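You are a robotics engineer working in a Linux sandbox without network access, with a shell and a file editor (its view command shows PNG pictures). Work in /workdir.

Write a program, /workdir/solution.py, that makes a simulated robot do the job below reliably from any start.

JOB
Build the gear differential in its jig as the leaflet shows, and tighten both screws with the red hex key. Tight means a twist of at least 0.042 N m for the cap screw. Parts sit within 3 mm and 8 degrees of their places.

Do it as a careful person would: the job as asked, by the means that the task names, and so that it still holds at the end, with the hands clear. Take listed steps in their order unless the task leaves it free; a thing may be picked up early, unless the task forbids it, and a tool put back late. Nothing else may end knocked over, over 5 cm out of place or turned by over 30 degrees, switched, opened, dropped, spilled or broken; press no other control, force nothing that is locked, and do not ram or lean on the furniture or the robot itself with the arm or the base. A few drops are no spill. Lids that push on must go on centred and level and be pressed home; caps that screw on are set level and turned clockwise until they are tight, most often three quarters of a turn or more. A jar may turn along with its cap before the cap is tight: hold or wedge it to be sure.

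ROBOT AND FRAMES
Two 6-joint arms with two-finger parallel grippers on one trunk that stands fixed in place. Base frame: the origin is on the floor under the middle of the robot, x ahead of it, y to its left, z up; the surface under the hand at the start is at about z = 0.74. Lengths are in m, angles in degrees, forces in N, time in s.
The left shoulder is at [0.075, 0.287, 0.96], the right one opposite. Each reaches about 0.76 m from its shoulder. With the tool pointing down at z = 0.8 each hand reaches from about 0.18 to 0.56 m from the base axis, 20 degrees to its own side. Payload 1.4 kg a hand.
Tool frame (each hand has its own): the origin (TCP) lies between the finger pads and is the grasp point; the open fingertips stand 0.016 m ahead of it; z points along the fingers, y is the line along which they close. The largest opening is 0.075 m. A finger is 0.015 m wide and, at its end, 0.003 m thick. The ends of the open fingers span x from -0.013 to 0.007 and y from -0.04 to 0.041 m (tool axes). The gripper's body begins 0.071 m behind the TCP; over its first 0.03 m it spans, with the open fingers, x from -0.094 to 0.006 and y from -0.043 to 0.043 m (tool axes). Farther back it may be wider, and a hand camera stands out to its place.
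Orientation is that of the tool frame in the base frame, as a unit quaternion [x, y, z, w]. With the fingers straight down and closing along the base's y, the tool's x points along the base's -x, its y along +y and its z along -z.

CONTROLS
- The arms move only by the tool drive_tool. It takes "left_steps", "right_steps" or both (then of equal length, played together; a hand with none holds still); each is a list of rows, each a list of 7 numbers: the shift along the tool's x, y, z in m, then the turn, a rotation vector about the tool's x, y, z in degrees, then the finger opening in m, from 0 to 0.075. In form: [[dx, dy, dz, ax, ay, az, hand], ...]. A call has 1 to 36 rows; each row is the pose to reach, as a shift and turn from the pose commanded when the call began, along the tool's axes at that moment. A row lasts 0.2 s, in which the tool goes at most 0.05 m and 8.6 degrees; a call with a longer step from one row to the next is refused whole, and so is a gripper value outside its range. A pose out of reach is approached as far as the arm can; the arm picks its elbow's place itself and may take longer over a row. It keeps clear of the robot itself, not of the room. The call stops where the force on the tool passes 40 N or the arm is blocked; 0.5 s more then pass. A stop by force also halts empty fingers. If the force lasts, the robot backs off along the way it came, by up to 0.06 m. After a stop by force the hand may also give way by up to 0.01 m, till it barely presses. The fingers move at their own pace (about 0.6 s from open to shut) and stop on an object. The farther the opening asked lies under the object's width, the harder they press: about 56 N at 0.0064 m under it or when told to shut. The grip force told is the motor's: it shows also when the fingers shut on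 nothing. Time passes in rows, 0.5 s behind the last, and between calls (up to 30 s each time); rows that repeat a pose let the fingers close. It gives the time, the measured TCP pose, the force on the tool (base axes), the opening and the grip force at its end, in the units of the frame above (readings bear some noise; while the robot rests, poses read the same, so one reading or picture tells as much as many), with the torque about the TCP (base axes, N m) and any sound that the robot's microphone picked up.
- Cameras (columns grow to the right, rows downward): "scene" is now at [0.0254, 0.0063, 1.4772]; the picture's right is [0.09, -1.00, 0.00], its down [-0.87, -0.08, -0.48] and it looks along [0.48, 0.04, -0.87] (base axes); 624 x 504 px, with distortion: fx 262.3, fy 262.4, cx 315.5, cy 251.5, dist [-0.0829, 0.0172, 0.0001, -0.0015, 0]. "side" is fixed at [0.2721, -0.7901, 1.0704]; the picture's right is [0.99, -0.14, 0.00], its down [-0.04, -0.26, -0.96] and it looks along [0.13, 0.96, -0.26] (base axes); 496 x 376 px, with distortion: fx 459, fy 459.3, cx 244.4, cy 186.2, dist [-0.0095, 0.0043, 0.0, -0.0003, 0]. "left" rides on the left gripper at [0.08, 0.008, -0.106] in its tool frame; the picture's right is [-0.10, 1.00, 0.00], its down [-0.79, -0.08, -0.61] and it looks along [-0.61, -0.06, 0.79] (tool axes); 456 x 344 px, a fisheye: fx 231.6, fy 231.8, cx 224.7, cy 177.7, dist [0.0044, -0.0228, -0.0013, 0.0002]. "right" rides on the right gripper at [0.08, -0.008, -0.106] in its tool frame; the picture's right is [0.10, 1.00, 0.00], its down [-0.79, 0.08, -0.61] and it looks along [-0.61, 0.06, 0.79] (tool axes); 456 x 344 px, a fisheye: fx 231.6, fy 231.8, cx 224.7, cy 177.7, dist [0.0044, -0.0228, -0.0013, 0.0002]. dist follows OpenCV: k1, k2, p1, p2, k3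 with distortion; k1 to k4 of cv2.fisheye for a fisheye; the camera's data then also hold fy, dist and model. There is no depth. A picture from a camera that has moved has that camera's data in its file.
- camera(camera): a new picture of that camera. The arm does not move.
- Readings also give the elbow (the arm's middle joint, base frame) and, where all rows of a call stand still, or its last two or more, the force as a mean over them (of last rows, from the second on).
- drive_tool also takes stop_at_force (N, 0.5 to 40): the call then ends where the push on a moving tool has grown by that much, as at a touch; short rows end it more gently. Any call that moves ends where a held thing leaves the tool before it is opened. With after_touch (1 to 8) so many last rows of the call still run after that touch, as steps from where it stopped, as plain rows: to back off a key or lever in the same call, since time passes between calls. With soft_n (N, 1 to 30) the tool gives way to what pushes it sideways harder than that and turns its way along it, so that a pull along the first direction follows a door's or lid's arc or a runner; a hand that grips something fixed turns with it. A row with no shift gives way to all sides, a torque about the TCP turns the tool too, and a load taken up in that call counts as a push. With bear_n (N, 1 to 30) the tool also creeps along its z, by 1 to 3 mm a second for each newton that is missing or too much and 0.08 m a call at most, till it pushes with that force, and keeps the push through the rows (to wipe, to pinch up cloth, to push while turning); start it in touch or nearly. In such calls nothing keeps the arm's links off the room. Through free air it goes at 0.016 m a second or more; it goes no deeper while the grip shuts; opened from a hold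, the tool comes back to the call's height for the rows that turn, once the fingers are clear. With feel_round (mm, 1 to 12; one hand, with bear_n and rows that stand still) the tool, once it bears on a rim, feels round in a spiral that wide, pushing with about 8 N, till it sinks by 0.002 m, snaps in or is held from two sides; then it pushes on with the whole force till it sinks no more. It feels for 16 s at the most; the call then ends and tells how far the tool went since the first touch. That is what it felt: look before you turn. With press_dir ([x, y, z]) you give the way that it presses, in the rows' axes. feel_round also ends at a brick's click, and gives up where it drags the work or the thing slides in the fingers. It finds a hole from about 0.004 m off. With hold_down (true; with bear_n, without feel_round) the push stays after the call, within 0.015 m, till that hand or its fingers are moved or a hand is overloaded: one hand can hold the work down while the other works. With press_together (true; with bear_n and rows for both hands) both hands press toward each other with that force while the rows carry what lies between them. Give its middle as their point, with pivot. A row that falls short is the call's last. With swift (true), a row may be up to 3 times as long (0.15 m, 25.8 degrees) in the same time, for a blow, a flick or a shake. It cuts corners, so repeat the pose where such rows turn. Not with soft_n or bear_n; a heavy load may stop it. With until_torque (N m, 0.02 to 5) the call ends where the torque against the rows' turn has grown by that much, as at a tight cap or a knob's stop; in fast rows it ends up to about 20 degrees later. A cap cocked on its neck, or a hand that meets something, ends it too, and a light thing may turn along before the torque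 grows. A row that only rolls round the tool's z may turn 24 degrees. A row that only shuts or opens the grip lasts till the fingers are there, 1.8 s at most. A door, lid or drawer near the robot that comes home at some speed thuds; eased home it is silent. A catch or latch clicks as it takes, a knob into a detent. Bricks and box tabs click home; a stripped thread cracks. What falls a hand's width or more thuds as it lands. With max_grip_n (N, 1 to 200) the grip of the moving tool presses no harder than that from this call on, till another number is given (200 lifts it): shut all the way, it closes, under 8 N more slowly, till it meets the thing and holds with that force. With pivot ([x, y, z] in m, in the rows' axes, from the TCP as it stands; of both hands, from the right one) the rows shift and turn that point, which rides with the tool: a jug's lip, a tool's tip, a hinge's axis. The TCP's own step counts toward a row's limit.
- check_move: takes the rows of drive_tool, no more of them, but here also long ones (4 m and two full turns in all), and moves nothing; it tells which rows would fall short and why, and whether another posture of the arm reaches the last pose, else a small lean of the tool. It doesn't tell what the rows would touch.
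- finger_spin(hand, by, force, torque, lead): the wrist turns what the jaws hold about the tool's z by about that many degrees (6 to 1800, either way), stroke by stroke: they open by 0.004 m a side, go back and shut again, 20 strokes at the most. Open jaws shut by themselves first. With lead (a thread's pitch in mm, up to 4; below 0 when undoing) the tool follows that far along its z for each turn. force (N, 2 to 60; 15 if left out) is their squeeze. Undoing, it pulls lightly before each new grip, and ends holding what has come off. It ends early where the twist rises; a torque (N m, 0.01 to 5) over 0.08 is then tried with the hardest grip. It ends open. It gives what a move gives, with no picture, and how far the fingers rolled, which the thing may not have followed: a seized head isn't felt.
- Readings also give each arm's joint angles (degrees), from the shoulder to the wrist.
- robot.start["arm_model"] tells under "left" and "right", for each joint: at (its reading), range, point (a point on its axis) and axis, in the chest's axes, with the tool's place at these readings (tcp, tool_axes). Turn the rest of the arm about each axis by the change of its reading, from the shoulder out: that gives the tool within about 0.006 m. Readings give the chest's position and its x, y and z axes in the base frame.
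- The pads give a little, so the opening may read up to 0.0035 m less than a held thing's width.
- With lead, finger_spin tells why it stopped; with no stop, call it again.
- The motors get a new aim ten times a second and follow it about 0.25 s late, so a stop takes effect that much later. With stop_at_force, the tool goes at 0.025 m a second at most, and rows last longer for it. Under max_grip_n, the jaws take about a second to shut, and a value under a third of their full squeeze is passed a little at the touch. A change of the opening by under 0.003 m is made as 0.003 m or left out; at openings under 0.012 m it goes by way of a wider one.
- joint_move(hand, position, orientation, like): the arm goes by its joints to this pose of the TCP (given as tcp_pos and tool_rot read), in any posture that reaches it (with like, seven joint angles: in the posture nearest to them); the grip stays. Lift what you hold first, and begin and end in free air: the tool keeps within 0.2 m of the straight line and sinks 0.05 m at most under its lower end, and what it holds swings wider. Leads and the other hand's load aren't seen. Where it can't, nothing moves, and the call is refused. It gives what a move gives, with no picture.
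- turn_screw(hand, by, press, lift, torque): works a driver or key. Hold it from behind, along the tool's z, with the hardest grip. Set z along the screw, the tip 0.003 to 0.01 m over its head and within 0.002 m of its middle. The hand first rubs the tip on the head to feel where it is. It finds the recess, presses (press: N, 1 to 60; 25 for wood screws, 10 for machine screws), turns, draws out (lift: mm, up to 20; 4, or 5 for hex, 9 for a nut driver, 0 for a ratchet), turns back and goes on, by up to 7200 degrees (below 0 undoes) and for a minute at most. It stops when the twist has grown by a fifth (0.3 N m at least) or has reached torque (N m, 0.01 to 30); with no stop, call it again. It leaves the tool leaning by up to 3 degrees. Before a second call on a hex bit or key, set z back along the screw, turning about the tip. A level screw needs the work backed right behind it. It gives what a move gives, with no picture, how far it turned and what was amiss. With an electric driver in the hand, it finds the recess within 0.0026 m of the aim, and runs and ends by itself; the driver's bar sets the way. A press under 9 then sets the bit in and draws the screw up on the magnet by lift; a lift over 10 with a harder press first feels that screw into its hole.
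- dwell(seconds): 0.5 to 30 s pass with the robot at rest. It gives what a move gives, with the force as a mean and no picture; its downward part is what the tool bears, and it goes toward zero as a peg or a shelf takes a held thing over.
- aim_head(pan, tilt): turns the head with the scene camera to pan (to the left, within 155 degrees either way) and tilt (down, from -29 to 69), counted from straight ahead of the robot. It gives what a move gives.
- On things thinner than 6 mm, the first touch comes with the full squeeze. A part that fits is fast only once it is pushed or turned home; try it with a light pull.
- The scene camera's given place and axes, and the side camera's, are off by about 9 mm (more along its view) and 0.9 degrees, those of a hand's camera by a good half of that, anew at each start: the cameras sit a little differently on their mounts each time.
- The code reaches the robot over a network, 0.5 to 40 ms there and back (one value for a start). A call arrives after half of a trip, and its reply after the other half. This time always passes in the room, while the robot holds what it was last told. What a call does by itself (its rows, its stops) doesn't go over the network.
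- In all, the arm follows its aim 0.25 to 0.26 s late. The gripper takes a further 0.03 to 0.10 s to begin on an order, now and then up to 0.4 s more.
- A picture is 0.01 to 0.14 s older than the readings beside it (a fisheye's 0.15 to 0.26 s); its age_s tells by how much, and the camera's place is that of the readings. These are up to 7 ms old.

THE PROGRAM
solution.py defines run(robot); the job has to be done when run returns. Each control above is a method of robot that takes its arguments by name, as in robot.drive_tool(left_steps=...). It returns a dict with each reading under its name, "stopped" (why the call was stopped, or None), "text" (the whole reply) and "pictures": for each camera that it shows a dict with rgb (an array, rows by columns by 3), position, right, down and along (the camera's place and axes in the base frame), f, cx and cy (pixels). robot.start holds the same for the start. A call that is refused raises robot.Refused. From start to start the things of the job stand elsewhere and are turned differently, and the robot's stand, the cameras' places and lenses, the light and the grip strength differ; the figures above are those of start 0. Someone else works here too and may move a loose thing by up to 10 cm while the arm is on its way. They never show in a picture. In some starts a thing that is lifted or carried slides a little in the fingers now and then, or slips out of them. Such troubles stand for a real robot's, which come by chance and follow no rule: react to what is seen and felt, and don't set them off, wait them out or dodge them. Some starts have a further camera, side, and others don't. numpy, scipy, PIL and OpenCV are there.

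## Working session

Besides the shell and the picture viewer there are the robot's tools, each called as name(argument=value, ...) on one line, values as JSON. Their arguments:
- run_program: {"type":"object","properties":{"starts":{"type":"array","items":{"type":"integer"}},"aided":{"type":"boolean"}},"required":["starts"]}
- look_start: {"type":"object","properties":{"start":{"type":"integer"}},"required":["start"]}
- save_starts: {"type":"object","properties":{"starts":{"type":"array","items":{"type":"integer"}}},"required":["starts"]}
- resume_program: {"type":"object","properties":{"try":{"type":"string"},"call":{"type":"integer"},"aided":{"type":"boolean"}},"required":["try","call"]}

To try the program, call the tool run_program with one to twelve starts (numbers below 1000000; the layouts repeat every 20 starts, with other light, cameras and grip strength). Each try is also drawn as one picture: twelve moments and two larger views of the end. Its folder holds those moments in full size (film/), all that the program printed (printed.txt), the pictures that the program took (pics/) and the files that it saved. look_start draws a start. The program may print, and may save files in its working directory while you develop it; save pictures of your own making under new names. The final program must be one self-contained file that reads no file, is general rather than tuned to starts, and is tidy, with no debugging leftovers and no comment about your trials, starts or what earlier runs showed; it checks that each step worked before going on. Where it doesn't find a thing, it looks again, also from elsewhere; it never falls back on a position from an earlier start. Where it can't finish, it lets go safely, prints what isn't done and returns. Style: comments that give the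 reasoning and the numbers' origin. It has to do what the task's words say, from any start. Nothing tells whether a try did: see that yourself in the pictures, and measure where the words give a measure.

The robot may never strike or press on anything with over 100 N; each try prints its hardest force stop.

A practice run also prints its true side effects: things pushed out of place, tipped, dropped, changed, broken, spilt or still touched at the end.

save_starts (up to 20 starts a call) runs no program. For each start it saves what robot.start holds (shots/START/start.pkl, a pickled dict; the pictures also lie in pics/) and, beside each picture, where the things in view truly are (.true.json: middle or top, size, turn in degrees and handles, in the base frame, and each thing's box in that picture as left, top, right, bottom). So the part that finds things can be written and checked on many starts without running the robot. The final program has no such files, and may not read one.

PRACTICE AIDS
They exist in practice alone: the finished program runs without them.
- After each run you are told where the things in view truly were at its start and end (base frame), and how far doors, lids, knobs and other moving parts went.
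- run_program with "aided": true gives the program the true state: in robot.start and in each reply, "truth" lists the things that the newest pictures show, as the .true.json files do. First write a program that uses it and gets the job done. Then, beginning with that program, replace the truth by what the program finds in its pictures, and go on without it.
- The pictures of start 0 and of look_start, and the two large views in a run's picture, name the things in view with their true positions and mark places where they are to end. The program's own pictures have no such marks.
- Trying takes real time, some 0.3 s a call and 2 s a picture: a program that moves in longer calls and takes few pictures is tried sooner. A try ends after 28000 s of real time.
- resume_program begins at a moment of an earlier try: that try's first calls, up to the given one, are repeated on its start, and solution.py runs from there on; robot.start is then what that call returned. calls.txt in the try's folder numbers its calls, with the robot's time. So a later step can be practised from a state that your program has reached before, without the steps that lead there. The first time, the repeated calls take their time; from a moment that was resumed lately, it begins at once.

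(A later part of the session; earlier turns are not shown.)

```bash
cd /workdir && cat src/h_find.py
```

```text
# ---------------------------------------------------------------------------- finding things

def tones(rgb):
    """Log brightness, red over green and green over blue: shade shifts mostly the first."""
    c = np.log(np.maximum(np.asarray(rgb, np.float32), 0) + 12)
    return np.stack([c[..., 1], c[..., 0] - c[..., 1], c[..., 1] - c[..., 2]], -1)


def within(polygon, xy, margin):
    """Whether points lie inside a convex polygon by at least the margin."""
    inward = unit(np.roll(polygon, 1, 0) - polygon)[:, ::-1] * [1, -1]
    inward *= np.sign((polygon.mean(0) - polygon[0]) @ inward[0])
    return np.all([(xy - p) @ n > margin for p, n in zip(polygon, inward)], 0)


def furniture(view):
    """From a picture of the whole table: its outline, the jig and boards, and the leaflet as an obstacle."""
    step, corner = 0.002, np.array([0.05, -0.9])
    xy = corner + step * np.stack(np.indices((550, 900)), -1)
    px = view.project(np.concatenate([xy, np.full(xy.shape[:2] + (1,), TABLE + 0.008)], -1))
    light, red, yellow = np.moveaxis(tones(view.sample(px)) - tones(WOOD) * [1, 0, 0], -1, 0)
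    wood = (light > -0.7) & (red > 0.07) & (red < 0.3) & (yellow > 0.18) & (yellow < 0.6) & view.usable(px)
    wood = cv2.morphologyEx(wood.astype(np.uint8), cv2.MORPH_OPEN, np.ones((5, 5)))
    _, labels, stats, _ = cv2.connectedComponentsWithStats(wood)
    if len(stats) < 2:
        raise Trouble("the table is not in view")
    hull = cv2.convexHull(cv2.findNonZero(np.isin(labels, 1 + np.flatnonzero(stats[1:, 4] > 0.2 * stats[1:, 4].max())).astype(np.uint8)))
    table = cv2.fillConvexPoly(np.zeros_like(wood), hull, 1) > 0
    white = table & (light > -0.35) & (np.abs(red) < 0.08) & (yellow < 0.16)
    blue = table & (red < -0.1) & (yellow < 0)

    def rectangle(mask, kind, least):
        """The place, within 45 degrees of square, where the kind's outline has most of `mask` in it and least round it."""
        half, best = SHAPES[kind].hi[:2], (least, None)
        grid = step * (np.stack(np.indices((141, 141)), -1) - 70)
        for yaw in np.arange(-44, 45, 2) * RAD:
            out = (np.abs(grid @ rz(yaw)[:2, :2]) - half).max(-1)
            inner, outer = (out < 0) & (out > -0.025), (out > 0) & (out < 0.015)
            match = cv2.filter2D(mask.astype(np.float32), -1, inner / inner.sum() - outer / outer.sum())
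            if match.max() > best[0]:
                best = match.max(), frame([*xy.reshape(-1, 2)[match.argmax()], TABLE], rz(yaw))
        if best[1] is None:
            raise Trouble(f"no {kind} in view")
        return best[1], (np.abs((xy - best[1][:2, 3]) @ best[1][:2, :2]) - half).max(-1) < 0.02

    marks, boards = [Thing("jig", SHAPES["jig"], rectangle(blue, "jig", 0.3)[0])], []
    for _ in range(2):
        T, covered = rectangle(white & (xy[..., 0] < marks[0].T[0, 3] + 0.16), "gear board", 0.45)
        white &= ~covered
        # The green gasket and the blue bearing tell the flange board.
        boards.append(((covered & (red < -0.15)).sum(), T))
    marks += [Thing(name, SHAPES[name], T) for name, (_, T) in zip(MARKS[1:], sorted(boards, key=lambda b: b[0]))]
    for thing in marks:
        fit_thing(thing, [view], [], spread([3, 3, 0.01], [0.01, 0.01, 2]), (2, 2))
    print("marks", [((t.T[:2, 3] * 1e3).round(1), round(rotvec(t.T)[2] / RAD, 1)) for t in marks])  #dev

    # The leaflet is the large white patch that is left; its foot is the patch's longest edge that faces the robot.
    sheet = cv2.morphologyEx(white.astype(np.uint8), cv2.MORPH_OPEN, np.ones((3, 3)))
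    _, labels, stats, _ = cv2.connectedComponentsWithStats(sheet)
    walls = []
    if len(stats) > 1 and stats[1:, 4].max() * step ** 2 > 0.01:
        ring = cv2.convexHull(cv2.findNonZero((labels == 1 + stats[1:, 4].argmax()).astype(np.uint8)))
        ring = corner + step * cv2.approxPolyDP(ring, 4, True)[:, 0, ::-1]
        a, b = max(((a, b) for a, b in zip(ring, np.roll(ring, 1, 0)) if (a + b)[0] / 2 < ring[:, 0].mean()),
                   key=lambda edge: abs(edge[0][1] - edge[1][1]))
        half = max(norm(b - a) / MM / 2, 210) + 10
        # It stands 270 mm high and leans back by some 27 degrees; the block is a little steeper.
        block = Block("white", [(x, y, z) for z, front in ((0, -5), (280, 110)) for x, y in
                                ((front, -half), (220, -half), (220, half), (front, half))])
        walls = [Thing("leaflet", Shape([block], 20), frame([*(a + b) / 2, TABLE], rz(math.atan((a - b)[0] / (b - a)[1]))))]
    return corner + step * hull[:, 0, ::-1], marks, walls


def level(view, boards):
    """Corrects the camera's height, which is told too roughly for the scale, by the boards' known size."""
    for board in boards:
        ray, cov = board.centre() - view.T[:3, 3], spread(2, [0.3, 0.3, 1])
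        cov[:3, :3] += np.outer(ray, ray) * 0.04 ** 2
        fit_thing(board, [view], [], cov, (3, 2, 2))
    view.T = lifted(view.T, TABLE - np.mean([board.T[2, 3] for board in boards]))


# Ranges of the three tones, brightness counted from the wood's, that each colour takes in light and shade.
HUES = dict(orange=((-9, 9), (0.36, 9), (0.55, 9)), glare=((-0.2, 9), (0.1, 0.4), (0.3, 9)), red=((-9, 9), (0.7, 9), (-9, 0.5)),
            gold=((-1.2, 9), (0.1, 0.4), (0.5, 9)), brass=((-1.6, 9), (0.05, 0.45), (0.22, 9)),
            green=((-9, 9), (-9, -0.25), (0.05, 9)), cyan=((-9, 9), (-9, -0.18), (-9, 0.05)),
            grey=((-1.3, 9), (-0.08, 0.08), (-0.12, 0.15)), dark=((-9, -0.7), (-0.15, 0.2), (-0.2, 0.28)))
# Each kind's colours, the telling one first; the kinds that are easiest to tell come first.
LOOKS = {"key": ("red", "grey"), "case": ("orange", "glare"), "gasket": ("green",), "bearing": ("cyan", "grey"),
         "ring": ("dark", "grey"), "cross": ("gold", "brass", "dark", "grey"), "sun": ("grey", "dark"),
         "cup": ("brass",), "screw": ("dark", "grey")}


class Clues:
    """What a view shows that the table and the known things don't explain."""

    def __init__(self, view, marks, others, table):
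        self.view, self.cache, free, eye = view, {}, view.free > 0, view.T[:3, 3]
        self.rays = view.rays(np.stack(np.indices(free.shape)[::-1], -1)).astype(np.float32)
        painted, depth, which = np.zeros(view.rgb.shape, np.float32), np.zeros(free.shape), np.full(free.shape, 99)
        depth[free], painted[free], which[free] = trace(marks + others + view.own, eye, self.rays[free])
        window, bright = np.ones((5, 5)), tones(WOOD) * np.float32([1, 0, 0])
        self.valid = cv2.erode((which < len(marks)).astype(np.float32), window)
        self.tones, due = tones(view.smooth(0.6)) - bright, tones(painted) - bright
        beyond = ~within(table, eye[:2] + depth[..., None] * self.rays[..., :2], 0.015)
        flats = [(np.abs(painted - PAINT[paint]) < 1).all(-1) & ~beyond for paint in ("wood", "white", "blue")]
        # The arm's shadow and the lens's falloff change slowly across the picture, so they are taken out.
        seen = self.tones.copy()
        for flat in flats:
            plain = flat & (self.valid > 0) & (np.abs(self.tones - due) < [0.9, 0.12, 0.25]).all(-1)
            sums = cv2.GaussianBlur(np.dstack([(self.tones - due) * plain[..., None], plain]).astype(np.float32), (0, 0), 14)
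            seen[flat] -= (sums[..., :3] / (sums[..., 3:] + 0.01))[flat]
        # The fixtures' walls may show any grey, the jig's also its blue, and the room any grey or brown.
        rough, low, high = sum(flats) == 0, due.copy(), due.copy()
        low[rough], high[rough] = (-9, -0.03, -0.05), (9, 0.05, 0.1)
        low[rough & (which == 0)], high[beyond] = (-9, -0.6, -0.5), (9, 0.3, 0.6)
        off = seen - seen.clip(cv2.erode(low, window), cv2.dilate(high, window))
        # Wood in a thing's shadow is darker and yellower.
        shade = flats[0] * off[..., 0].clip(-0.9, 0)
        off -= shade[..., None] * np.float32([0.7, -0.04, -0.2])
        self.odd = 1 - np.exp(-((off / [0.22, 0.12, 0.2]) ** 2).sum(-1) ** 2).astype(np.float32)
        tint = off / np.float32([0.25, 0.05, 0.1])
        self.tint = (tint / np.sqrt(1 + (tint ** 2).sum(-1, keepdims=True))).astype(np.float32)
        self.telling = 1 - 0.8 * cv2.dilate(rough.astype(np.float32), window)

    def hide(self, thing):
        mask = np.zeros(self.valid.shape, np.uint8)
        cv2.fillConvexPoly(mask, cv2.convexHull(self.view.project(apply(thing.T, thing.shape.skin)).astype(np.int32)), 1)
        near = mask > 0
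        mask[near] = trace([thing], self.view.T[:3, 3], self.rays[near])[2] >= 0
        self.valid[cv2.dilate(mask, np.ones((7, 7))) > 0] = 0

    def evidence(self, hues):
        """For each pixel from -1, surely not, to 1, surely a thing of these colours."""
        if hues not in self.cache:
            fits = 0
            for low, high in (np.float32(HUES[hue]).T for hue in hues):
                off = (self.tones - self.tones.clip(low, high)) / np.float32([0.2, 0.06, 0.1])
                fits = np.maximum(fits, np.exp(-(off ** 2).sum(-1)))
            self.cache = {hues: self.odd * (1.3 * fits - 0.3) - (1 - self.odd) * (1 - fits + 0.4 * fits * self.telling)}
        return self.valid * self.cache[hues]

    def at(self, picture, pts):
        px = self.view.project(pts).astype(np.float32)
        return cv2.remap(picture, px.reshape(-1, px.shape[-2], 2), None, cv2.INTER_LINEAR).reshape(px.shape[:-1] + picture.shape[2:])


# How many times a kind looks nearly the same in one turn about its axis (0: from all sides), and in how many
# of those it truly is the same.
FOLDS = {"case": (0, 2), "sun": (0, 0), "cross": (4, 4), "gasket": (0, 4), "ring": (0, 4), "bearing": (0, 0),
         "cup": (0, 2), "screw": (0, 0), "key": (2, 2)}
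REVERSIBLE = ("cross", "gasket")


def attitudes(folds, most):
    """Orientations about 15 degrees apart, tilted by up to `most` degrees."""
    found = []
    for tilt in np.arange(0, most + 1, 15) * RAD:
        for way in np.linspace(0, 2 * math.pi, max(1, round(24 * math.sin(tilt))), endpoint=False):
            found += [rz(way) @ ry(tilt) @ rz(spin * RAD - way) for spin in (range(0, 360 // folds, 15) if folds else (0,))]
    return np.array(found)


def across(ray):
    """Two axes square to a ray that points down."""
    side = unit(np.cross(ray, X))
    return np.array([side, np.cross(unit(ray), side)])


class Finder:
    """Finds loose parts in views whose cameras are known: by colour, then by silhouette, then by edges."""

    def __init__(self, views, marks, others, table, near=(0.45, 0), reach=0.62):
        self.known = marks + others
        self.clues = [Clues(view, marks, others, table) for view in views]
        x, y = (np.arange(c - reach, c + reach, 0.003) for c in near[:2])
        self.floor = np.stack(np.meshgrid(x[(x > 0.1) & (x < 0.78)], y, [TABLE], indexing="ij"), -1)[:, :, 0]
        self.open = within(table, self.floor[..., :2], 0.01)

    def spots(self, kind, count):
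        """The places where most views agree on a patch of the kind's telling colour and size."""
        shape, votes = SHAPES[kind], []
        size = min(shape.hi[1], 0.014)
        maps = []
        for clue in self.clues:
            seen, blur = clue.evidence(LOOKS[kind][:1]).clip(0), max(1, 0.6 * size * clue.view.f[0] / 0.25)
            maps.append(cv2.GaussianBlur(seen, (0, 0), blur) - 0.8 * cv2.GaussianBlur(seen, (0, 0), 4 * blur))
        heights = np.r_[0.006, 0.015, shape.skin[:, 2].mean() + np.array([0, 0.008, 0.016])]
        for height in heights:
            total, weight = 0, 0.5
            for clue, picture in zip(self.clues, maps):
                pts = self.floor + height * Z
                near = np.minimum(1, (0.27 / norm(pts - clue.view.T[:3, 3], axis=-1)) ** 3)
                seen, valid = np.moveaxis(clue.at(np.dstack([picture, clue.valid]), pts), -1, 0)
                total, weight = total + near * seen, weight + near * valid
            votes.append(total / weight * self.open)
        level, votes, found = np.argmax(votes, 0), np.max(votes, 0), []
        while len(found) < count and votes.max() > 0.03:
            i = np.unravel_index(votes.argmax(), votes.shape)
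            found.append(self.floor[i] + heights[level[i]] * Z)
            print("   spot", kind, (found[-1] * 1e3).round(0), votes.max().round(2))  #dev
            votes[norm(self.floor - self.floor[i], axis=-1) < shape.radius + 0.003] = 0
        return found

    def witnesses(self, point, radius):
        """Up to five clues that show the point well, from sides as different as may be."""
        ball = point + radius * np.r_[np.eye(3), -np.eye(3), [[0, 0, 0]]]
        pool = [(clue.at(clue.valid, ball).mean() * 0.25 / norm(clue.view.T[:3, 3] - point), clue) for clue in self.clues]
        chosen = []
        while pool and len(chosen) < 5:
            def worth(entry):
                ways = [unit(clue.view.T[:3, 3] - point) for clue in [entry[1]] + chosen]
                return entry[0] * min([1] + [0.3 + 2 * norm(way - ways[0]) for way in ways[1:]])
            best = max(pool, key=worth)
            if worth(best) < 0.2:
                break
            pool.remove(best)
            chosen.append(best[1])
        return chosen

    def poses(self, kind, point, clues):
        """Poses near `point`, the best first, by how well their silhouettes and dark patches match the clues."""
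        shape, turns = SHAPES[kind], attitudes(FOLDS[kind][0], 180 if kind == "sun" else 105)
        anchor = shape.skin.mean(0)
        cell = min(0.0032, norm(shape.skin - anchor, axis=1).max() / 11.4)
        grains = np.stack(np.meshgrid(*[np.arange(lo, hi + cell / 2, 0.6 * cell) for lo, hi in zip(shape.lo, shape.hi)]), -1).reshape(-1, 3)
        grains = grains[(np.abs(shape.distance(grains) + 0.5 * cell) < 0.6 * cell) & (norm(grains - anchor, axis=1) < 12.4 * cell)]
        light, grains = tones(shape.colour)[np.abs([p.distance(grains) for p in shape.pieces]).argmin(0), 0], grains - anchor
        reach = math.ceil((0.006 + 0.4 * shape.radius) / cell)
        # Whatever its attitude, a part rests on the table, a board or a stand: 0 to 20 mm up.
        shifts = np.stack(np.meshgrid(*[np.arange(-reach, reach + 1) * cell] * 2, np.arange(0, 0.0201, max(0.002, cell))), -1).reshape(-1, 3)
        rests = np.c_[np.tile(point[:2], (len(turns), 1)), TABLE - (turns[:, 2] @ (shape.skin - anchor).T).min(1)]
        total, area = np.zeros((len(turns), len(shifts)), np.float32), 0
        for clue in clues:
            eye = clue.view.T[:3, 3]
            ray, axes, span = unit(point - eye), across(point - eye), 3 * reach + 12
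            pts = point + cell * (np.stack(np.indices((2 * span + 1,) * 2), -1) - span) @ axes
            seen, bright = clue.at(clue.evidence(LOOKS[kind]), pts), clue.at(clue.tones[..., 0].copy(), pts)
            bright = seen.clip(0) * (bright - (bright * seen.clip(0)).sum() / (seen.clip(0).sum() + 1e-6)).clip(-1, 1)
            windows = np.lib.stride_tricks.sliding_window_view(np.dstack([seen, bright]), (25, 25), (0, 1)).reshape(-1, 1250)
            masks = np.zeros((len(turns), 2, 625), np.float32)
            for mask, R in zip(masks, turns):
                order = np.argsort(-grains @ (ray @ R))
                cells = np.rint(grains[order] @ (axes @ R / cell).T + 12).astype(int) @ [25, 1]
                mask[0, cells], mask[1, cells] = 1, light[order]
                mask[1] -= mask[0] * mask[1].sum() / mask[0].sum()
            weight, seen_as = norm(point - eye) ** -2, np.r_[axes * norm(point - eye) / cell, [ray]]
            offsets = seen_as @ shifts.T
            for row, rest, match in zip(total, rests, masks.reshape(-1, 1250) @ windows.T):
                places = offsets + (seen_as @ (rest - eye))[:, None]
                u, v = (places[:2] / places[2] + 3 * reach + 0.5).astype(int).clip(0, 6 * reach)
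                row += weight * match[u * (6 * reach + 1) + v]
            area += weight * masks[:, 0].sum(1).mean()
        best = total.max(1) / area
        best += 0.25 - max(0.1, best.max())
        while best.max() > 0:
            # Most parts stand upright, so that is tried first.
            i = (best + (turns[:, 2, 2] > 0.999) * (best > 0)).argmax()
            yield frame(rests[i] + shifts[total[i].argmax()], turns[i]) @ frame(-anchor)
            ways = turns[:, :, 2] @ turns[i][:, 2]
            best[(np.abs(ways) if kind in REVERSIBLE else ways) > (0.98 if turns[i, 2, 2] > 0.999 else 0.93)] = 0

    def lying_cup(self, point, clues):
        """The cup's pose if it lies near `point`, and by what factor its slot shows more at that end than at the other.

        Brass mirrors what is round it and has no one colour, but each colour on its mantle runs the mantle's whole
        length, unless the slot breaks it.
        """
        shape, rng = SHAPES["cup"], np.random.default_rng(0)
        radius, sines, lengths = shape.hi[0], np.linspace(-0.9, 0.9, 10)[:, None], np.linspace(-10, 10, 9)[:, None] * MM

        def stripes(tries):
            axes, total = np.c_[np.cos(tries[:, 3]), np.sin(tries[:, 3]), 0 * tries[:, 3]][:, None], 0
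            for clue in clues:
                side = unit(np.cross(axes, clue.view.T[:3, 3] - point))
                girth = tries[:, None, :3] + radius * (sines * side + np.sqrt(1 - sines ** 2) * np.cross(side, axes))
                tint = clue.at(clue.tint * clue.valid[..., None], girth[:, :, None] + lengths * axes[:, None])
                total = total + norm(tint.mean(2), axis=-1).mean(1) / norm(clue.view.T[:3, 3] - point)
            return total

        best = np.array([[*point[:2], TABLE + radius + floor, angle] for floor in (0, 7.8 * MM) for angle in np.arange(8) * math.pi / 8])
        for size, count in ((6, 3000), (3, 800), (1.5, 400), (0.7, 300), (0.3, 200)):
            tries = best[rng.integers(len(best), size=count)] + size * np.array([MM, MM, 0, 2.5 * RAD]) * rng.standard_normal((count, 4))
            best = tries[np.argsort(-stripes(tries))[:12]]
        T = frame(best[0, :3], rz(best[0, 3]) @ ry(90 * RAD))
        spins = np.arange(0, 360, 10) * RAD
        normals, breaks = np.c_[np.cos(spins), np.sin(spins), 0 * spins], np.zeros((2, len(spins)))
        mantle = apply(T, radius * normals[:, None] + np.array([-7.5, -6, -4.5, -1, 0, 1, 4.5, 6, 7.5])[:, None] * MM * Z)
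        for clue in clues:
            facing = (normals @ T[:3, :3].T @ unit(clue.view.T[:3, 3] - point) - 0.35).clip(0, 0.3) * clue.at(clue.valid, mantle).min(1)
            thirds = clue.at(clue.tones / np.float32([1, 0.5, 0.8]), mantle).reshape(-1, 3, 3, 3).mean(2)
            breaks += facing * np.minimum(norm(thirds[:, ::2] - thirds[:, 1:2], axis=-1), 0.6).T ** 2
        breaks = breaks[:, :18] + breaks[:, 18:]
        breaks = breaks + np.roll(breaks, 1, 1) + np.roll(breaks, -1, 1) + 0.003
        end, spin = np.unravel_index(breaks.argmax(), breaks.shape)
        self.dbg = breaks.max(1).round(3)  #dev
        return T @ frame(R=rz(spins[spin]) @ rx(math.pi * (1 - end))) @ frame(-shape.mid), breaks.max() / breaks[1 - end].max()

    def refine(self, thing, views):
        """Fits a part's edges. Returns the share of them that shows, and the covariance of its pose."""
        rough, true = FOLDS[thing.name]
        fit_thing(thing, views, self.known, spread(2, 6), (3, 3, 2))
        if true and not rough:
            spins = [thing.at(thing.T @ frame(R=rz(a * RAD))) for a in range(0, 360 // true, 9)]
            scores = np.array([agreement([Edges(view, t, self.known, 200) for view in views]) for t in spins])
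            peaks = np.argsort(-scores * (scores >= np.maximum(np.roll(scores, 1), np.roll(scores, -1))))[:3]
            thing.T = max((spins[i] for i in peaks), key=lambda t: fit_thing(t, views, self.known, spread(2, 5), (3, 2))[0]).T
        score, cov = fit_thing(thing, views, self.known, spread(2, 5), (2, 2))
        # A part that stands level is known better than pictures can tell.
        slant = np.cross(thing.T[:3, 2], Z) * np.sign(thing.T[2, 2])
        if norm(slant) < 8 * RAD:
            level = thing.at(nudge(thing.T @ frame(thing.shape.mid), np.r_[0, 0, 0, slant]) @ frame(-thing.shape.mid))
            fit = fit_thing(level, views, self.known, spread(2, [0.3, 0.3, 3]), (2, 2))
            if fit[0] > score - 0.02 - 0.06 * (1 - norm(slant) / (8 * RAD)):
                thing.T, (score, cov) = level.T, fit
        if thing.name in REVERSIBLE and thing.T[2, 2] < 0:
            thing.T = thing.T @ frame(2 * thing.shape.mid, rx(math.pi))
        return score, cov

    def cover(self, thing, clues):
        """The evidence within a part's silhouette, less the like evidence just outside it, as a share of its
        area, and how many views' worth of that area is not hidden."""
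        grid, total, area, shown = 1.3 * thing.shape.radius * (np.stack(np.indices((61, 61)), -1) / 30 - 1), 0, 1e-9, 0
        for clue in clues:
            eye = clue.view.T[:3, 3]
            pts = thing.centre() + grid @ across(thing.centre() - eye)
            inside = (trace([thing], eye, unit(pts - eye).reshape(-1, 3))[2] >= 0).reshape(61, 61)
            rim = (cv2.dilate(inside.astype(np.uint8), np.ones((9, 9))) > 0) & ~inside
            seen, weight = clue.at(clue.evidence(LOOKS[thing.name]), pts), norm(thing.centre() - eye) ** -2
            total += weight * (seen[inside].sum() - seen[rim].clip(0).sum())
            valid = clue.at(clue.valid, pts)[inside].sum()
            area, shown = area + weight * (valid + 0.1 * inside.sum()), shown + valid / (inside.sum() + 1)
        return total / area, shown

    def find(self, kind, count=1):
        """Up to `count` parts of a kind, each with its merit (0.7 to 1.2 for true ones) and its pose's covariance."""
        found = []
        for point in self.spots(kind, 3 * count + 1):
            sure = [thing for merit, thing, _ in found if merit > 0.8]
            if len(sure) >= count or any(norm(thing.centre() - point) < thing.shape.radius for thing in sure):
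                continue
            clues, fits = self.witnesses(point, SHAPES[kind].hi[1]), []
            for T in itertools.islice(self.poses(kind, point, clues), 8) if len(clues) > 1 else ():
                if len(fits) >= 4 and max(fit[0] for fit in fits) > 0.75:
                    break
                thing = Thing(kind, SHAPES[kind], T)
                score, cov = self.refine(thing, [clue.view for clue in clues])
                # It has to rest on something, without sinking into anything.
                rest = min([lowest(thing) - TABLE] + [apart(thing, other) for other in self.known])
                cover, shown = self.cover(thing, clues)
                misfit = 0.04 * max(0, rest / MM - 2) + 0.08 * max(0, -rest / MM - 1.5)
                fits.append(((score + 0.4 * cover) * min(1, 0.5 + 0.2 * shown) - misfit, thing, cov))
                print("     pose %.2f %.2f -> %.2f" % (cover, score, fits[-1][0]), len(clues), round(shown, 1), (thing.centre() * 1e3).round(1), "tilt %.0f -> %.0f" % (math.acos(T[2, 2]) / RAD, math.acos(thing.T[2, 2]) / RAD), "rest %.1f" % (rest * 1e3))  #dev
            if fits:
                found.append(max(fits, key=lambda fit: fit[0]))
        chosen = []
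        for merit, thing, cov in sorted(found, key=lambda fit: -fit[0]):
            distinct = all(norm(thing.centre() - c[1].centre()) > 1.2 * thing.shape.hi[1] and apart(thing, c[1]) > -0.003 for c in chosen)
            if merit > (0.6 if kind == "screw" else 0.45) and len(chosen) < count and distinct:
                chosen.append((merit, thing, cov))
        for _, thing, _ in chosen:
            self.known = self.known + [Thing(f"{kind} {len(self.known)}", thing.shape, thing.T)]
            for clue in self.clues:
                clue.hide(thing)
        return chosen
```

```bash
cd /workdir && cat src/i_stock.py src/m_job.py; cat t40.py t37.py ct.sh t38.py lib.py
```

```text
# ---------------------------------------------------------------------------- keeping track of the parts

# Where each hand looks round its board, mirrored for the right one: offset (m), course, slope, distance.
SURVEY = ((0, -0.07, -10, 15, 0.27), (0.09, -0.05, -45, 25, 0.23), (-0.09, -0.05, -80, 15, 0.23),
          (-0.08, 0.09, 20, 5, 0.23), (0.07, 0.09, 50, 25, 0.23))
WIDER = ((0, -0.17, -60, 20, 0.22), (0.13, -0.17, -30, 25, 0.22), (-0.11, -0.14, -110, 15, 0.22), (0.14, 0.04, 0, 25, 0.2),
         (0, 0.16, 70, 20, 0.22), (-0.12, 0.05, 80, 10, 0.2), (0, 0, 40, 20, 0.2))
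PRESENT = 0.2  # share of its edges that a part shows at its place; where it is not, less than 0.11 seem to show


class Stock(Cell):
    """Finds the fixtures and the parts, and finds parts again that have been moved or dropped."""

    def __init__(self, robot):
        super().__init__(robot)
        self.table, self.last_seen, self.sightings = None, {}, {}

    def find_furniture(self):
        for hand in self.hands:
            self.park(hand)
        for pan, tilt in ((0, 60), (0, 52), (15, 66), (-15, 56)):
            self.left.call("aim_head", pan=pan, tilt=tilt)
            self.left.call("dwell", seconds=0.6)
            view = View(self.robot.camera(camera="scene")["pictures"]["scene"])
            view.balance()
            try:
                level(view, furniture(view)[1][1:])
                self.table, (jig, *boards), self.walls = furniture(view)
                break
            except Trouble as trouble:
                print(trouble)
        else:
            raise Trouble("the jig and the boards were not found")
        self.world.put(jig, spread(0.001, 0.001))
        for board in boards:
            self.world.put(board, spread([4, 4, 0.1], [0.02, 0.02, 2]))
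        # The jig sets the frame, so the head camera's error, some 12 mm and a degree, is now the arms'.
        common = np.zeros((len(self.world.P), 6))
        for hand in self.hands:
            start = self.world.slot[hand.name].start + 6
            common[start:start + 6] = np.block([[np.eye(3), np.cross(np.eye(3), hand.chain.base - jig.centre()).T],
                                                [np.zeros((3, 3)), np.eye(3)]])
        self.world.P += common @ spread([12, 12, 0], [0, 0, 1.5]) @ common.T

    def survey(self, stations):
        """Views over the table with both hands."""
        views = []
        for hand, side in ((self.left, 1), (self.right, -1)):
            board = max(MARKS[1:], key=lambda name: side * self.things[name].T[1, 3])
            self.park(self.other(hand))
            for x, y, course, slope, distance in stations:
                point = self.things[board].T[:3, 3] + [x, side * y, 0.008]
                views += self.behold(hand, point, side * course, slope, distance)
        self.park(self.right)
        # The first pictures were taken while the boards' places were still vague.
        for view in views:
            before = view.T
            locate_camera(view, [self.things[name] for name in MARKS], self.walls, spread(2, 0.5))
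            view.own, view.cache = [t.at(view.T @ inv(before) @ t.T) for t in view.own], {}
        return views

    def seek(self, names, views, *area):
        """Enters those of the named parts that the views show. Returns the merit of each that was found."""
        others = self.walls + [t for t in self.things.values() if t.name not in MARKS + tuple(names)]
        finder, merits = Finder(views, [self.things[name] for name in MARKS], others, self.table, *area), {}
        for kind in LOOKS:
            wanted = [name for name in KIND if name in names and KIND[name] == kind]
            found = finder.find(kind, len(wanted)) if wanted else []
            # Of the two suns, the one that is more head up goes in first.
            for name, (merit, thing, cov) in zip(wanted, sorted(found, key=lambda fit: -fit[1].T[2, 2])):
                name = wanted[-1] if kind == "sun" and thing.T[2, 2] < -0.5 and wanted[-1] not in merits and len(found) == 1 else name
                self.world.put(Thing(name, thing.shape, thing.T), cov + spread(0.5, 0.7))
                merits[name], self.last_seen[name], self.sightings[name] = merit, thing.centre(), views
                dev_thing(self, name, "found %.2f" % merit)  #dev
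        for view in views:
            view.cache = {}
        return merits

    def take_stock(self):
        self.find_furniture()
        views = []
        for stations in (SURVEY, WIDER):
            views += self.survey(stations)
            self.seek([name for name in KIND if name not in self.things], views)
            if len(self.things) == len(KIND):
                break

    def look_round(self, point, turns, slope, distance, *wanted, hand=None):
        """Views of a point with the given or the nearer hand, from bearings turned by `turns` from the arm's own."""
        hand = hand or min(self.hands, key=lambda h: norm(h.chain.base - point))
        course = bearing(hand.chain.base, point)
        if any(thing.name in SCREWS for thing in wanted) and point[2] > TABLE + 0.06:
            # On the dark ring a screw's head stands out only when it is seen outward, across the ring's edge.
            course, slope = bearing(self.things["ring"].centre(), point), 55
            hand = min(self.hands, key=lambda h: abs(wrap(bearing(h.chain.base, point) - course, 360)))
        self.park(self.other(hand))
        return sum((self.behold(hand, point, course + turn, slope, distance, *wanted) for turn in turns), [])

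    def hunt(self, name):
        """Looks for a part that is not at its place: nearby first, then all over the table."""
        self.world.forget(name)
        if name in self.last_seen:
            point = np.r_[self.last_seen[name][:2], TABLE + 0.01]
            views = self.look_round(point, (70, 25, -25, -70), 12, 0.25)
            if self.seek([name], views, point, 0.16).get(name, 0) > 0.6:
                return
            self.world.forget(name)
        views = []
        for stations in (SURVEY, WIDER):
            views += self.survey(stations)
            if self.seek([name], views):
                return
        raise Trouble(f"the {name} was not found")

    def study(self, name):
        """Finds a loose part's exact pose in close views."""
        for _ in range(3):
            if name not in self.things:
                self.hunt(name)
            thing = self.things[name]
            point = thing.centre()
            views = self.look_round(point, (-55, 55, 0), 25, 0.18, thing)
            score = max([view.scores.get(name) or 0 for view in views], default=0)
            if score > PRESENT:
                older = [view for view in self.sightings.get(name, ()) if view.usable(view.project(point))]
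                views += sorted(older, key=lambda view: norm(view.T[:3, 3] - point))[:2]
            # The search by silhouette knows only parts that lie low, not those on the assembly.
            if lowest(thing) < TABLE + 0.024 and self.seek([name], views, point, 0.018) or score > 2 * PRESENT:
                return self.things[name]
            self.world.forget(name)
        raise Trouble(f"the {name} can't be made out")


# ---------------------------------------------------------------------------- the whole job

class Builder(Tightener):
    """Takes the leaflet's steps in their order, and each again after a mishap."""

    def steps(self):
        names = list(FITS)
        return ([(name, self.put_in, name) for name in names[:8]] + [(name + " tight", self.tighten, name) for name in SCREWS]
                + [("key back", self.return_key)] + [(name, self.put_in, name) for name in names[8:]])

    def recover(self):
        """After a mishap: forgets what is lost, gets the hands clear, and puts down what is held but the key."""
        for hand in self.hands:
            thing = self.world.held(hand)
            if thing and not hand.hold.has(hand.opening):
                self.last_seen[thing.name] = thing.centre()
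                self.world.forget(thing.name)
                hand.grip(hand.hold.eased)
            if not hand.exact:
                hand.resync()
            if hand.tool()[2, 3] < 0.93:
                hand.withdraw(lifted(hand.tool(), 0.04) if self.world.held(hand) else backed(hand.tool(), 0.04))
        self.unsettle()
        for hand in self.hands:
            if self.world.held(hand) and hand is not self.key_hand():
                self.put_aside(hand)

    def attempt(self, step, *arguments):
        self.tried = []
        for count in range(ATTEMPTS):
            try:
                if count:
                    self.recover()
                return step(*arguments)
            except Trouble as trouble:
                if isinstance(trouble, Spoilt) or count == ATTEMPTS - 1:
                    raise
                self.stand += 0.008 * isinstance(trouble, TooNear)
                print(f"{trouble}; trying again")

    def build(self):
        if self.table is None:
            self.attempt(self.take_stock)
            dev_mark(self, "stock")  #dev
        for title, *step in self.steps():
            if title not in self.done:
                self.attempt(*step)
                self.done.append(title)
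                dev_mark(self, title)  #dev

    def tidy(self):
        """Leaves nothing in the hands and takes them clear, as far as each of these steps can be done."""
        def stow_key(way):
            if self.key_hand():
                self.recover()
                way()

        steps = [self.recover, lambda: stow_key(self.return_key), lambda: stow_key(lambda: self.put_aside(self.key_hand()))]
        for step in steps + [lambda: self.park(self.left), lambda: self.park(self.right)]:
            try:
                step()
            except Trouble as trouble:
                print(trouble)


ATTEMPTS = 6


def run(robot):
    builder = Builder(robot)
    try:
        builder.build()
    except Trouble as trouble:
        print(f"Stopped, as {trouble}. Not done:", ", ".join(step[0] for step in builder.steps() if step[0] not in builder.done))
    builder.tidy()
from t38 import *
ims=[]
for i in map(int,sys.argv[1:]):
    run,c,p,V,M,walls,table,known=D[i]
    for tag,S in subsets(p,V):
        t0=_tm.time();F=Finder([x[1] for x in S],M,walls+known,table,p,.018);sp=F.spots('cup',1);pt=sp[0] if sp else p+.005;cl=F.witnesses(pt,.008)
        T,k=F.lying_cup(pt,cl);th=Thing('cup',SHAPES['cup'],T);a=T[:3,2]
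        sc=agreement([Edges(x.view,th,F.known) for x in cl]);cv=F.cover(th,cl)
        builtins.print(run[:3],run[-2:],'L%d'%(int(run[-2:])%20),tag,len(cl),'spot',((pt-p)*1e3).round(),'->',((th.centre()-p)*1e3).round(1),'az %.0f spin %.0f'%(math.atan2(a[1],a[0])/RAD,math.asin(min(1,abs(T[2,0])))/RAD),F.dbg,'k %.1f sc %.2f cov %.2f'%(k,sc,cv[0]),'%.0fs'%(_tm.time()-t0),flush=True)
# builds the lying-cup test set
from t36 import *
from t17 import setup
out=[]
for run in '036_start82 033_start62 031_start42 036_start84 033_start64 031_start44 036_start86 033_start66 036_start99 012_start22 012_start24 012_start26 012_start31 036_start87 036_start92 036_start95 036_start81'.split():
    r='runs/'+run
    try:
        T,_,M,walls,table=setup(r)
    except Exception as e: print(run,e);continue
    c=[t for t in T if t['name']=='drive cup'][0];j=[t for t in T if t['name']=='differential jig'][0]
    off=frame([*j['centre'][:2],TABLE],rz((j['yaw']+90)*RAD))@inv(M[0].T);p=apply(inv(off),c['centre']);V=[];known=None
    for f in sorted(glob.glob(r+'/v/*.pkl')):
        d=dev_load(f);v=d[0];n=int(f[-8:-4])
        if known is None and len(d[1])>=12: known=[t for t in d[1] if t.name not in MARKS+('cup',)]
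        if run=='036_start82' and n>1095 or run=='036_start99' and n>1555: break
        if run[:3]=='036' and int(run[-2:]) in(87,92,95,81) and 'cup' in d[2] and len([x for x in V if x[2]])>=3: break
        ball=p+.014*np.r_[np.eye(3),-np.eye(3)]
        if v.usable(v.project(ball)).all() and (trace(v.own,v.T[:3,3],unit(ball-v.T[:3,3]))[2]<0).all() and .15<norm(p-v.T[:3,3])<.31: V.append((n,v,'cup' in d[2]))
    print(run,c['tilt'],c['yaw'],(p*1e3).round(1),[(n,int(norm(p-v.T[:3,3])*100),'*'*w) for n,v,w in V][:50])
    out.append((run,c,p,V,M,walls,table,known or []))
dev_dump(out,'/tmp/cups.pkl')
export OMP_NUM_THREADS=1 OPENBLAS_NUM_THREADS=1; (python3 t38.py 0 1 2 3 4 5 13 14 > /tmp/f1.txt 2>&1 &  python3 t38.py 6 7 8 9 11 12 15 16 > /tmp/f2.txt 2>&1; wait); cat /tmp/f1.txt /tmp/f2.txt
import lib
from lib import *
from lib import _tm
import builtins
D=dev_load('/tmp/cups.pkl');AX={2:None,4:None,6:None,11:None,19:None}
verbose=os.environ.get('V')
if not verbose: lib.__dict__['print']=lambda *a,**k:None
def subsets(p,V):
    star=[x for x in V if x[2]][:3];sur=[x for x in V if x[0]<20];rng=np.random.default_rng(1);out=[]
    if len(sur)>1: out.append(('survey',sur))
    if star: out.append(('study',star+sorted(sur,key=lambda x:norm(p-x[1].T[:3,3]))[:2]))
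    near=[x for x in V if norm(p-x[1].T[:3,3])<.235 and x[0]>=20 and not x[2]]
    for k in range(2):
        if len(near)>=4: out.append(('rand',[near[i] for i in rng.choice(len(near),3,replace=False)]+sur[:2]))
    return out
if __name__=='__main__':
  for i in map(int,sys.argv[1:]):
    run,c,p,V,M,walls,table,known=D[i]
    for tag,S in subsets(p,V):
        t0=_tm.time();F=Finder([x[1] for x in S],M,walls+known,table,p,.018);g=F.find('cup');o='-'
        if g:
            me,th,cov=g[0];a=th.T[:3,2]
            o='%.2f %s tilt %.0f/%d az %.0f spin %.0f %s'%(me,((th.centre()-p)*1e3).round(1),math.acos(a[2])/RAD,c['tilt'],math.atan2(a[1],a[0])/RAD,math.asin(min(1,abs(th.T[2,0])))/RAD,getattr(F,'dbg',''))
        builtins.print(run[:3],run[-2:],'L%d'%(int(run[-2:])%20),tag,[x[0] for x in S],o,'%.0fs'%(_tm.time()-t0),flush=True)
import glob,os,sys,pickle
for _f in sorted(glob.glob('/workdir/src/[a-z]_*.py'))+['/workdir/src/dev.py']: exec(compile(open(_f).read(),_f,'exec'))
from mont import mont
def overlay(v,things,others=(),k=2,box=None,gamma=1):
    im=v.rgb[:,:,::-1].copy()
    if gamma!=1: im=((im/255.)**gamma*255).astype(np.uint8)
    x0,y0,x1,y1=box if box is not None else (0,0,im.shape[1],im.shape[0])
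    M=np.array([[k,0,-k*x0+(k-1)/2],[0,k,-k*y0+(k-1)/2]],float)
    im=cv2.warpAffine(im,M,(int((x1-x0)*k),int((y1-y0)*k)),flags=cv2.INTER_CUBIC)
    for t in things:
        e=Edges(v,t,list(others)+list(things),most=3000)
        for p,n in zip(e.px@M[:,:2].T+M[:,2],e.n):
            d=np.array([n[1],-n[0]])*0.8
            cv2.line(im,tuple(np.int32((p-d)*16)),tuple(np.int32((p+d)*16)),(255,0,255),1,cv2.LINE_AA,4)
    return im
def around(v,p,r):
    c=v.project(np.array(p,float));w=r/norm(p-v.T[:3,3])*v.f[0];return (c[0]-w,c[1]-w,c[0]+w,c[1]+w)
def crop(v,things,p,r,size=300,others=(),gamma=1):
    b=around(v,p,r);return cv2.resize(overlay(v,things,others,size/(b[2]-b[0]),b,gamma),(size,size))
```

```bash
cd /workdir && cat src/l_key.py
```

```text
# ---------------------------------------------------------------------------- tightening

SCREW_RUN = 4.5 * MM  # from the start of its thread to tight
THREAD = 0.7 * MM / (2 * math.pi)  # advance per radian
SOCKET = 2.3 * MM  # how much lower the key reads in a screw's socket than on its head
YIELD = 1.8 * MM  # how much lower than it is a key reads while the soft arm presses it on
SIXTH = 60 * RAD  # the key fits again after this turn, give or take 10 degrees
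LEEWAY = 6 * RAD  # tried to either side of the heading at which the key should fit
# The wrist gives by a degree for each 0.175 N m, and that lag is read more surely than the torque. This much of
# it, twice running, is four times the twist that is asked for and a third of what the thread bears.
TIGHT = 1.1 * RAD


class Thread:
    """What has been felt of one screw."""

    def __init__(self):
        self.head = -YIELD * Z  # where the key reads on the middle of the head, against the head before it is run down
        self.phase = None  # a heading at which the key fits the socket
        self.turned = 0
        self.lags = []  # (heading, lag) of the turning key; a loose screw leaves only the arm's own friction
        self.strained = 0  # how often in a row the lag has been that of a tight screw
        self.doubted = False

    def run(self):
        """The share of its way that the screw has gone, by the count of its turns."""
        return self.turned * THREAD / SCREW_RUN

    def usual(self, angle):
        near = [lag for at, lag in self.lags if abs(wrap(at - angle)) < 16 * RAD]
        return min(np.median(near), 0.8 * RAD) if len(near) > 2 else 0.3 * RAD

    def offer(self, misses, start):
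        """The heading, near `start` or up to a sixth past it, and the shift at which the key is tried next."""
        if self.phase is not None and misses < 10:
            angle = start + wrap(self.phase - start, SIXTH) + (0, LEEWAY, -LEEWAY)[misses % 3]
        else:
            angle = start - 23 * RAD * misses % SIXTH
        return angle - SIXTH * (angle > start + LEEWAY + 3 * RAD), OFFERS[max(0, misses % 17 - 2) % len(OFFERS)]


class Tightener(Fitter):
    """Works the screws with the key: strokes, with the key lifted out and turned back between them."""

    def __init__(self, robot):
        super().__init__(robot)
        self.threads = {name: Thread() for name in SCREWS}

    def head(self, name):
        """The top of a screw that stands on the start of its thread."""
        return apply(self.seat(name), SHAPES["screw"].hi * Z)

    def sweep(self, hand, grip, name, margin, careful=False):
        """The headings (start, end) of the longest stroke of whole sixths that a hand can make on a screw, or None."""
        key, top, fine = self.things["key"], self.head(name), []
        skip = name, "ring", "case", "gasket", "left", "right"
        for angle in np.arange(0, 360, 5) * RAD:
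            low, high = (hand.joints_for(frame(top + up * Z, rz(angle)) @ grip, margin) for up in (-0.008, 0.008))
            fine.append(low is not None and high is not None and abs(low[4]) < 70 * RAD
                        and (not careful or self.room(hand, low, None, (key, inv(grip)), skip, 0.007) > 0.005))
        count, first = max((len(list(itertools.takewhile(bool, (fine * 2)[i:i + 72]))), i) for i in range(72))
        middle, half = (first + (count - 1) / 2) * 5 * RAD - LEEWAY / 4, (count - 2) // 12 * SIXTH / 2
        return (middle + half, middle - half) if half > 0 else None

    def key_hand(self):
        return self.world.grips["key"][0] if "key" in self.world.grips else None

    def fetch_key(self):
        """Takes the key with the lean that gives the longest strokes on both screws. Returns the hand."""
        key, rated = self.study("key"), {}
        if "key" not in self.fits:
            board = self.things["flange board"]
            self.fits["key"] = Fit(board.name, spot(*KEY_TUBE, 7.9) @ frame(R=rz(heading(key.T) - heading(board.T))), 1, [35.5], 10)
        if key.T[2, 2] < 0.7:
            self.put_in("key")
            key = self.study("key")
        home = lifted(self.seat("key"), self.fits["key"].drop)

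        def uses(hand, grip):
            way = hand, *grip[2, :3].round(3)
            if way not in rated:
                # The strokes should stay well within the arm's range, also if the key comes to sit a little askew.
                strokes = [self.sweep(hand, grip @ frame(R=ry(askew * RAD)), name, margin * RAD)
                           for name in SCREWS for askew, margin in ((0, 5), (-4, 8), (4, 8))]
                costs = [1.5 / (stroke[0] - stroke[1]) if stroke else 3 for stroke in strokes]
                rated[way] = sum(costs) if all(strokes[::3]) else math.inf
            cost = rated[way] + self.strain(hand, home @ grip, lifted(home @ grip, 0.045))
            return [(cost, home)] * int(cost < math.inf)

        plan = self.plan(key, uses)
        if plan is None:
            raise Trouble("no grip on the key reaches the screws")
        self.take(key, plan)
        return plan.hand

    def return_key(self):
        hand = self.key_hand()
        if hand:
            self.insert(hand, "key", 0)
            self.inspect(hand, "key")
        else:
            self.put_in("key")

    def keyed(self, hand, tip, angle):
        """The tool's pose with the key upright, at that heading and with its tip at that point."""
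        return frame(tip, rz(angle)) @ inv(self.load(hand)[1])

    def swing(self, hand, tip, angle, ends):
        """Takes the key round to a heading between the `ends` of its stroke, with its tip at that point."""
        middle = np.mean(ends)
        angles = np.linspace(middle + wrap(heading(self.things["key"].T) - middle), angle, 30)
        hand.glide(hand.follow(self.keyed(hand, tip, between) for between in angles), 0.04)

    def gauge(self, hand, name):
        """Measures the key in the fingers, over a screw, and returns the ends of the stroke that it allows.

        The other hand sees it from the side only, so it is shown to it at two headings.
        """
        def ends():
            grip = inv(self.load(hand)[1])
            found = self.sweep(hand, grip, name, 6.5 * RAD, True) or self.sweep(hand, grip, name, 4.5 * RAD, True)
            if found is None:
                self.return_key()
                raise Trouble(f"the key has no room to turn the {name}")
            return found

        tip, stroke = self.head(name) + 0.008 * Z, ends()
        low, high = (self.keyed(hand, tip + up * Z, np.mean(stroke)) for up in (0, 0.025))
        if norm(self.things["key"].T[:3, 3] - tip) > 0.03:
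            self.park(self.other(hand))
            self.travel(hand, low if hand.joints_for(high) is None else high)
            self.watch(hand)
            hand.slide(low, 0.01)
        else:
            self.swing(hand, tip, np.mean(stroke), stroke)
        self.observe(hand, tip + 0.03 * Z)
        stroke = ends()
        self.swing(hand, tip, stroke[0], stroke)
        self.observe(hand, tip + 0.03 * Z, 0.1)
        print("sweep", name, hand.name, np.round(np.array(stroke) / RAD))  #dev
        return stroke

    def feel(self, hand, name, shift, angle, ends, height=3.3 * MM):
        """Sets the key down on a screw, off its middle by `shift`. Returns where it reads against the head."""
        key, thread = self.things["key"], self.threads[name]

        def aim():
            return self.head(name) + thread.head + shift

        self.swing(hand, aim() + (height + 0.003) * Z, angle, ends)
        self.line_up(hand, lambda: self.keyed(hand, aim(), angle), np.zeros(3),
                     np.r_[0.25 * MM, 0.25 * MM, 0.7 * MM, RAD, RAD, 2 * RAD], height, 1)
        hover = key.T[:3, 3] - aim()  #dev
        hand.touch_down(key.T[:3, 3], key.T[2, 3] - aim()[2], 3)
        print(" feel %4.0f %4.0f" % (angle / RAD, heading(key.T) / RAD), "head", (thread.head * 1e3).round(1), "shift", (shift * 1e3).round(1), "hover", (hover * 1e3).round(1), "off", ((key.T[:3, 3] - aim() + shift) * 1e3).round(1))  #dev
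        return key.T[:3, 3] - aim() + shift

    def draw(self, hand, name):
        """Lifts the key straight off a screw."""
        clear = (self.head(name) + self.threads[name].head)[2] + 0.0035
        for _ in range(3):
            if self.things["key"].T[2, 3] < clear:
                hand.slide(lifted(hand.tool(), clear + 0.0025 - self.things["key"].T[2, 3]), 0.004, False)

    def lag(self, hand, angle):
        """How far the key is short of a heading.

        A tip that is held to one side also turns the wrist, but not about the line from the tip to the wrist.
        """
        key = self.things["key"]
        line = apply(hand.tool(), -hand.chain.tip) - key.T[:3, 3]
        return rotvec(key.T[:3, :3] @ rz(-angle)) @ line / line[2]

    def stroke(self, hand, name, angle, end):
        """Turns the key, in its socket, from one heading to another or until the screw is tight.

        Returns whether it stayed in the socket.
        """
        key, thread, origin = self.things["key"], self.threads[name], self.head(name)
        step, inside, lags = SIXTH / 2, True, []
        while inside and thread.strained < 2 and angle > end + RAD:
            step = angle - end if angle - step < end + 8 * RAD else step
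            tip = np.r_[(origin + thread.head)[:2], key.T[2, 3]]
            hand.press_round(self.keyed(hand, tip, angle), tip, 0, -step, 4)
            angle, thread.turned, thread.head[2] = angle - step, thread.turned + step, thread.head[2] - THREAD * step
            off = key.T[:3, 3] - origin - thread.head
            # The arm's errors change by up to 5 mm along a stroke.
            inside = abs(off[2] + SOCKET) < 1.8 * MM and norm(off[:2]) < 8 * MM
            lags.append((angle, self.lag(hand, angle)))
            # A screw that can't be down yet has to resist twice as hard to count as tight.
            excess = (lags[-1][1] - thread.usual(angle)) / (1 if thread.run() > 0.7 else 2)
            thread.strained = thread.strained + 1 if excess > TIGHT else 0
            step = 12 * RAD if excess > TIGHT / 2 else SIXTH / 2
            print("    %4.0f" % (angle / RAD), (off * 1e3).round(1), "lag %.2f ex %.2f" % (lags[-1][1] / RAD, excess / RAD), "in" * int(inside), hand.force, hand.torque)  #dev
        thread.lags += lags
        # The twist is taken off before the key is drawn, or it would lift the case with it.
        hand.press_round(hand.tool(), key.T[:3, 3], 0, 2 * RAD + 3 * np.clip(self.lag(hand, angle), 0, 2.5 * RAD), 0)
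        thread.phase = heading(key.T) if inside else None
        return inside

    def tighten(self, name):
        """Runs a screw down until it is tight.

        Nothing shows whether the key is in the socket but its height, so each time it has been measured anew it
        first feels for the rim of the head.
        """
        hand, thread = self.key_hand() or self.fetch_key(), self.threads[name]
        thread.strained = misses = patience = 0
        most = max(thread.run(), 0.85) + 0.25
        while thread.strained < 2 and misses < 34 and thread.run() < most:
            if patience <= 0:
                ends, patience = self.gauge(hand, name), 7
                thread.head = -(YIELD + min(thread.run(), 1) * SCREW_RUN) * Z
                rim = 1.8 * MM * unit((self.head(name) - self.things["ring"].centre()) * [1, 1, 0])
                thread.head[2] += max(-2 * MM, self.feel(hand, name, rim, ends[0] - SIXTH / 2, ends, 5 * MM)[2])
                self.draw(hand, name)
            angle, shift = thread.offer(misses, ends[0])
            off = self.feel(hand, name, shift, angle, ends)
            misses, patience = misses + 1, patience - 1
            if off[2] < -SOCKET - 1.2 * MM:
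                patience = 0
            elif off[2] < -0.6 * SOCKET:
                thread.head += np.r_[0.3 * off[:2] + 0.3 * shift[:2], 0.4 * (off[2] + SOCKET)]
                thread.head[:2] = thread.head[:2].clip(-1.5 * MM, 1.5 * MM)
                misses, patience = (0, 3) if self.stroke(hand, name, angle, ends[1] - LEEWAY / 2) else (misses, 0)
                self.unsettle(0.2)
            else:
                thread.head[2] += max(0, off[2])
            self.draw(hand, name)
            print("   misses %d run %.2f" % (misses, thread.run()))  #dev
            dev_screw(self, name)  #dev
        hand.withdraw(lifted(hand.tool(), 0.03))
        if thread.strained < 2:
            raise Trouble(f"the {name} does not get tight")
        if thread.run() < 0.7 and not thread.doubted:
            thread.doubted = True
            raise Trouble(f"the {name} binds while it stands high")
        self.things[name].T = lifted(self.things[name].T, -SCREW_RUN)
```

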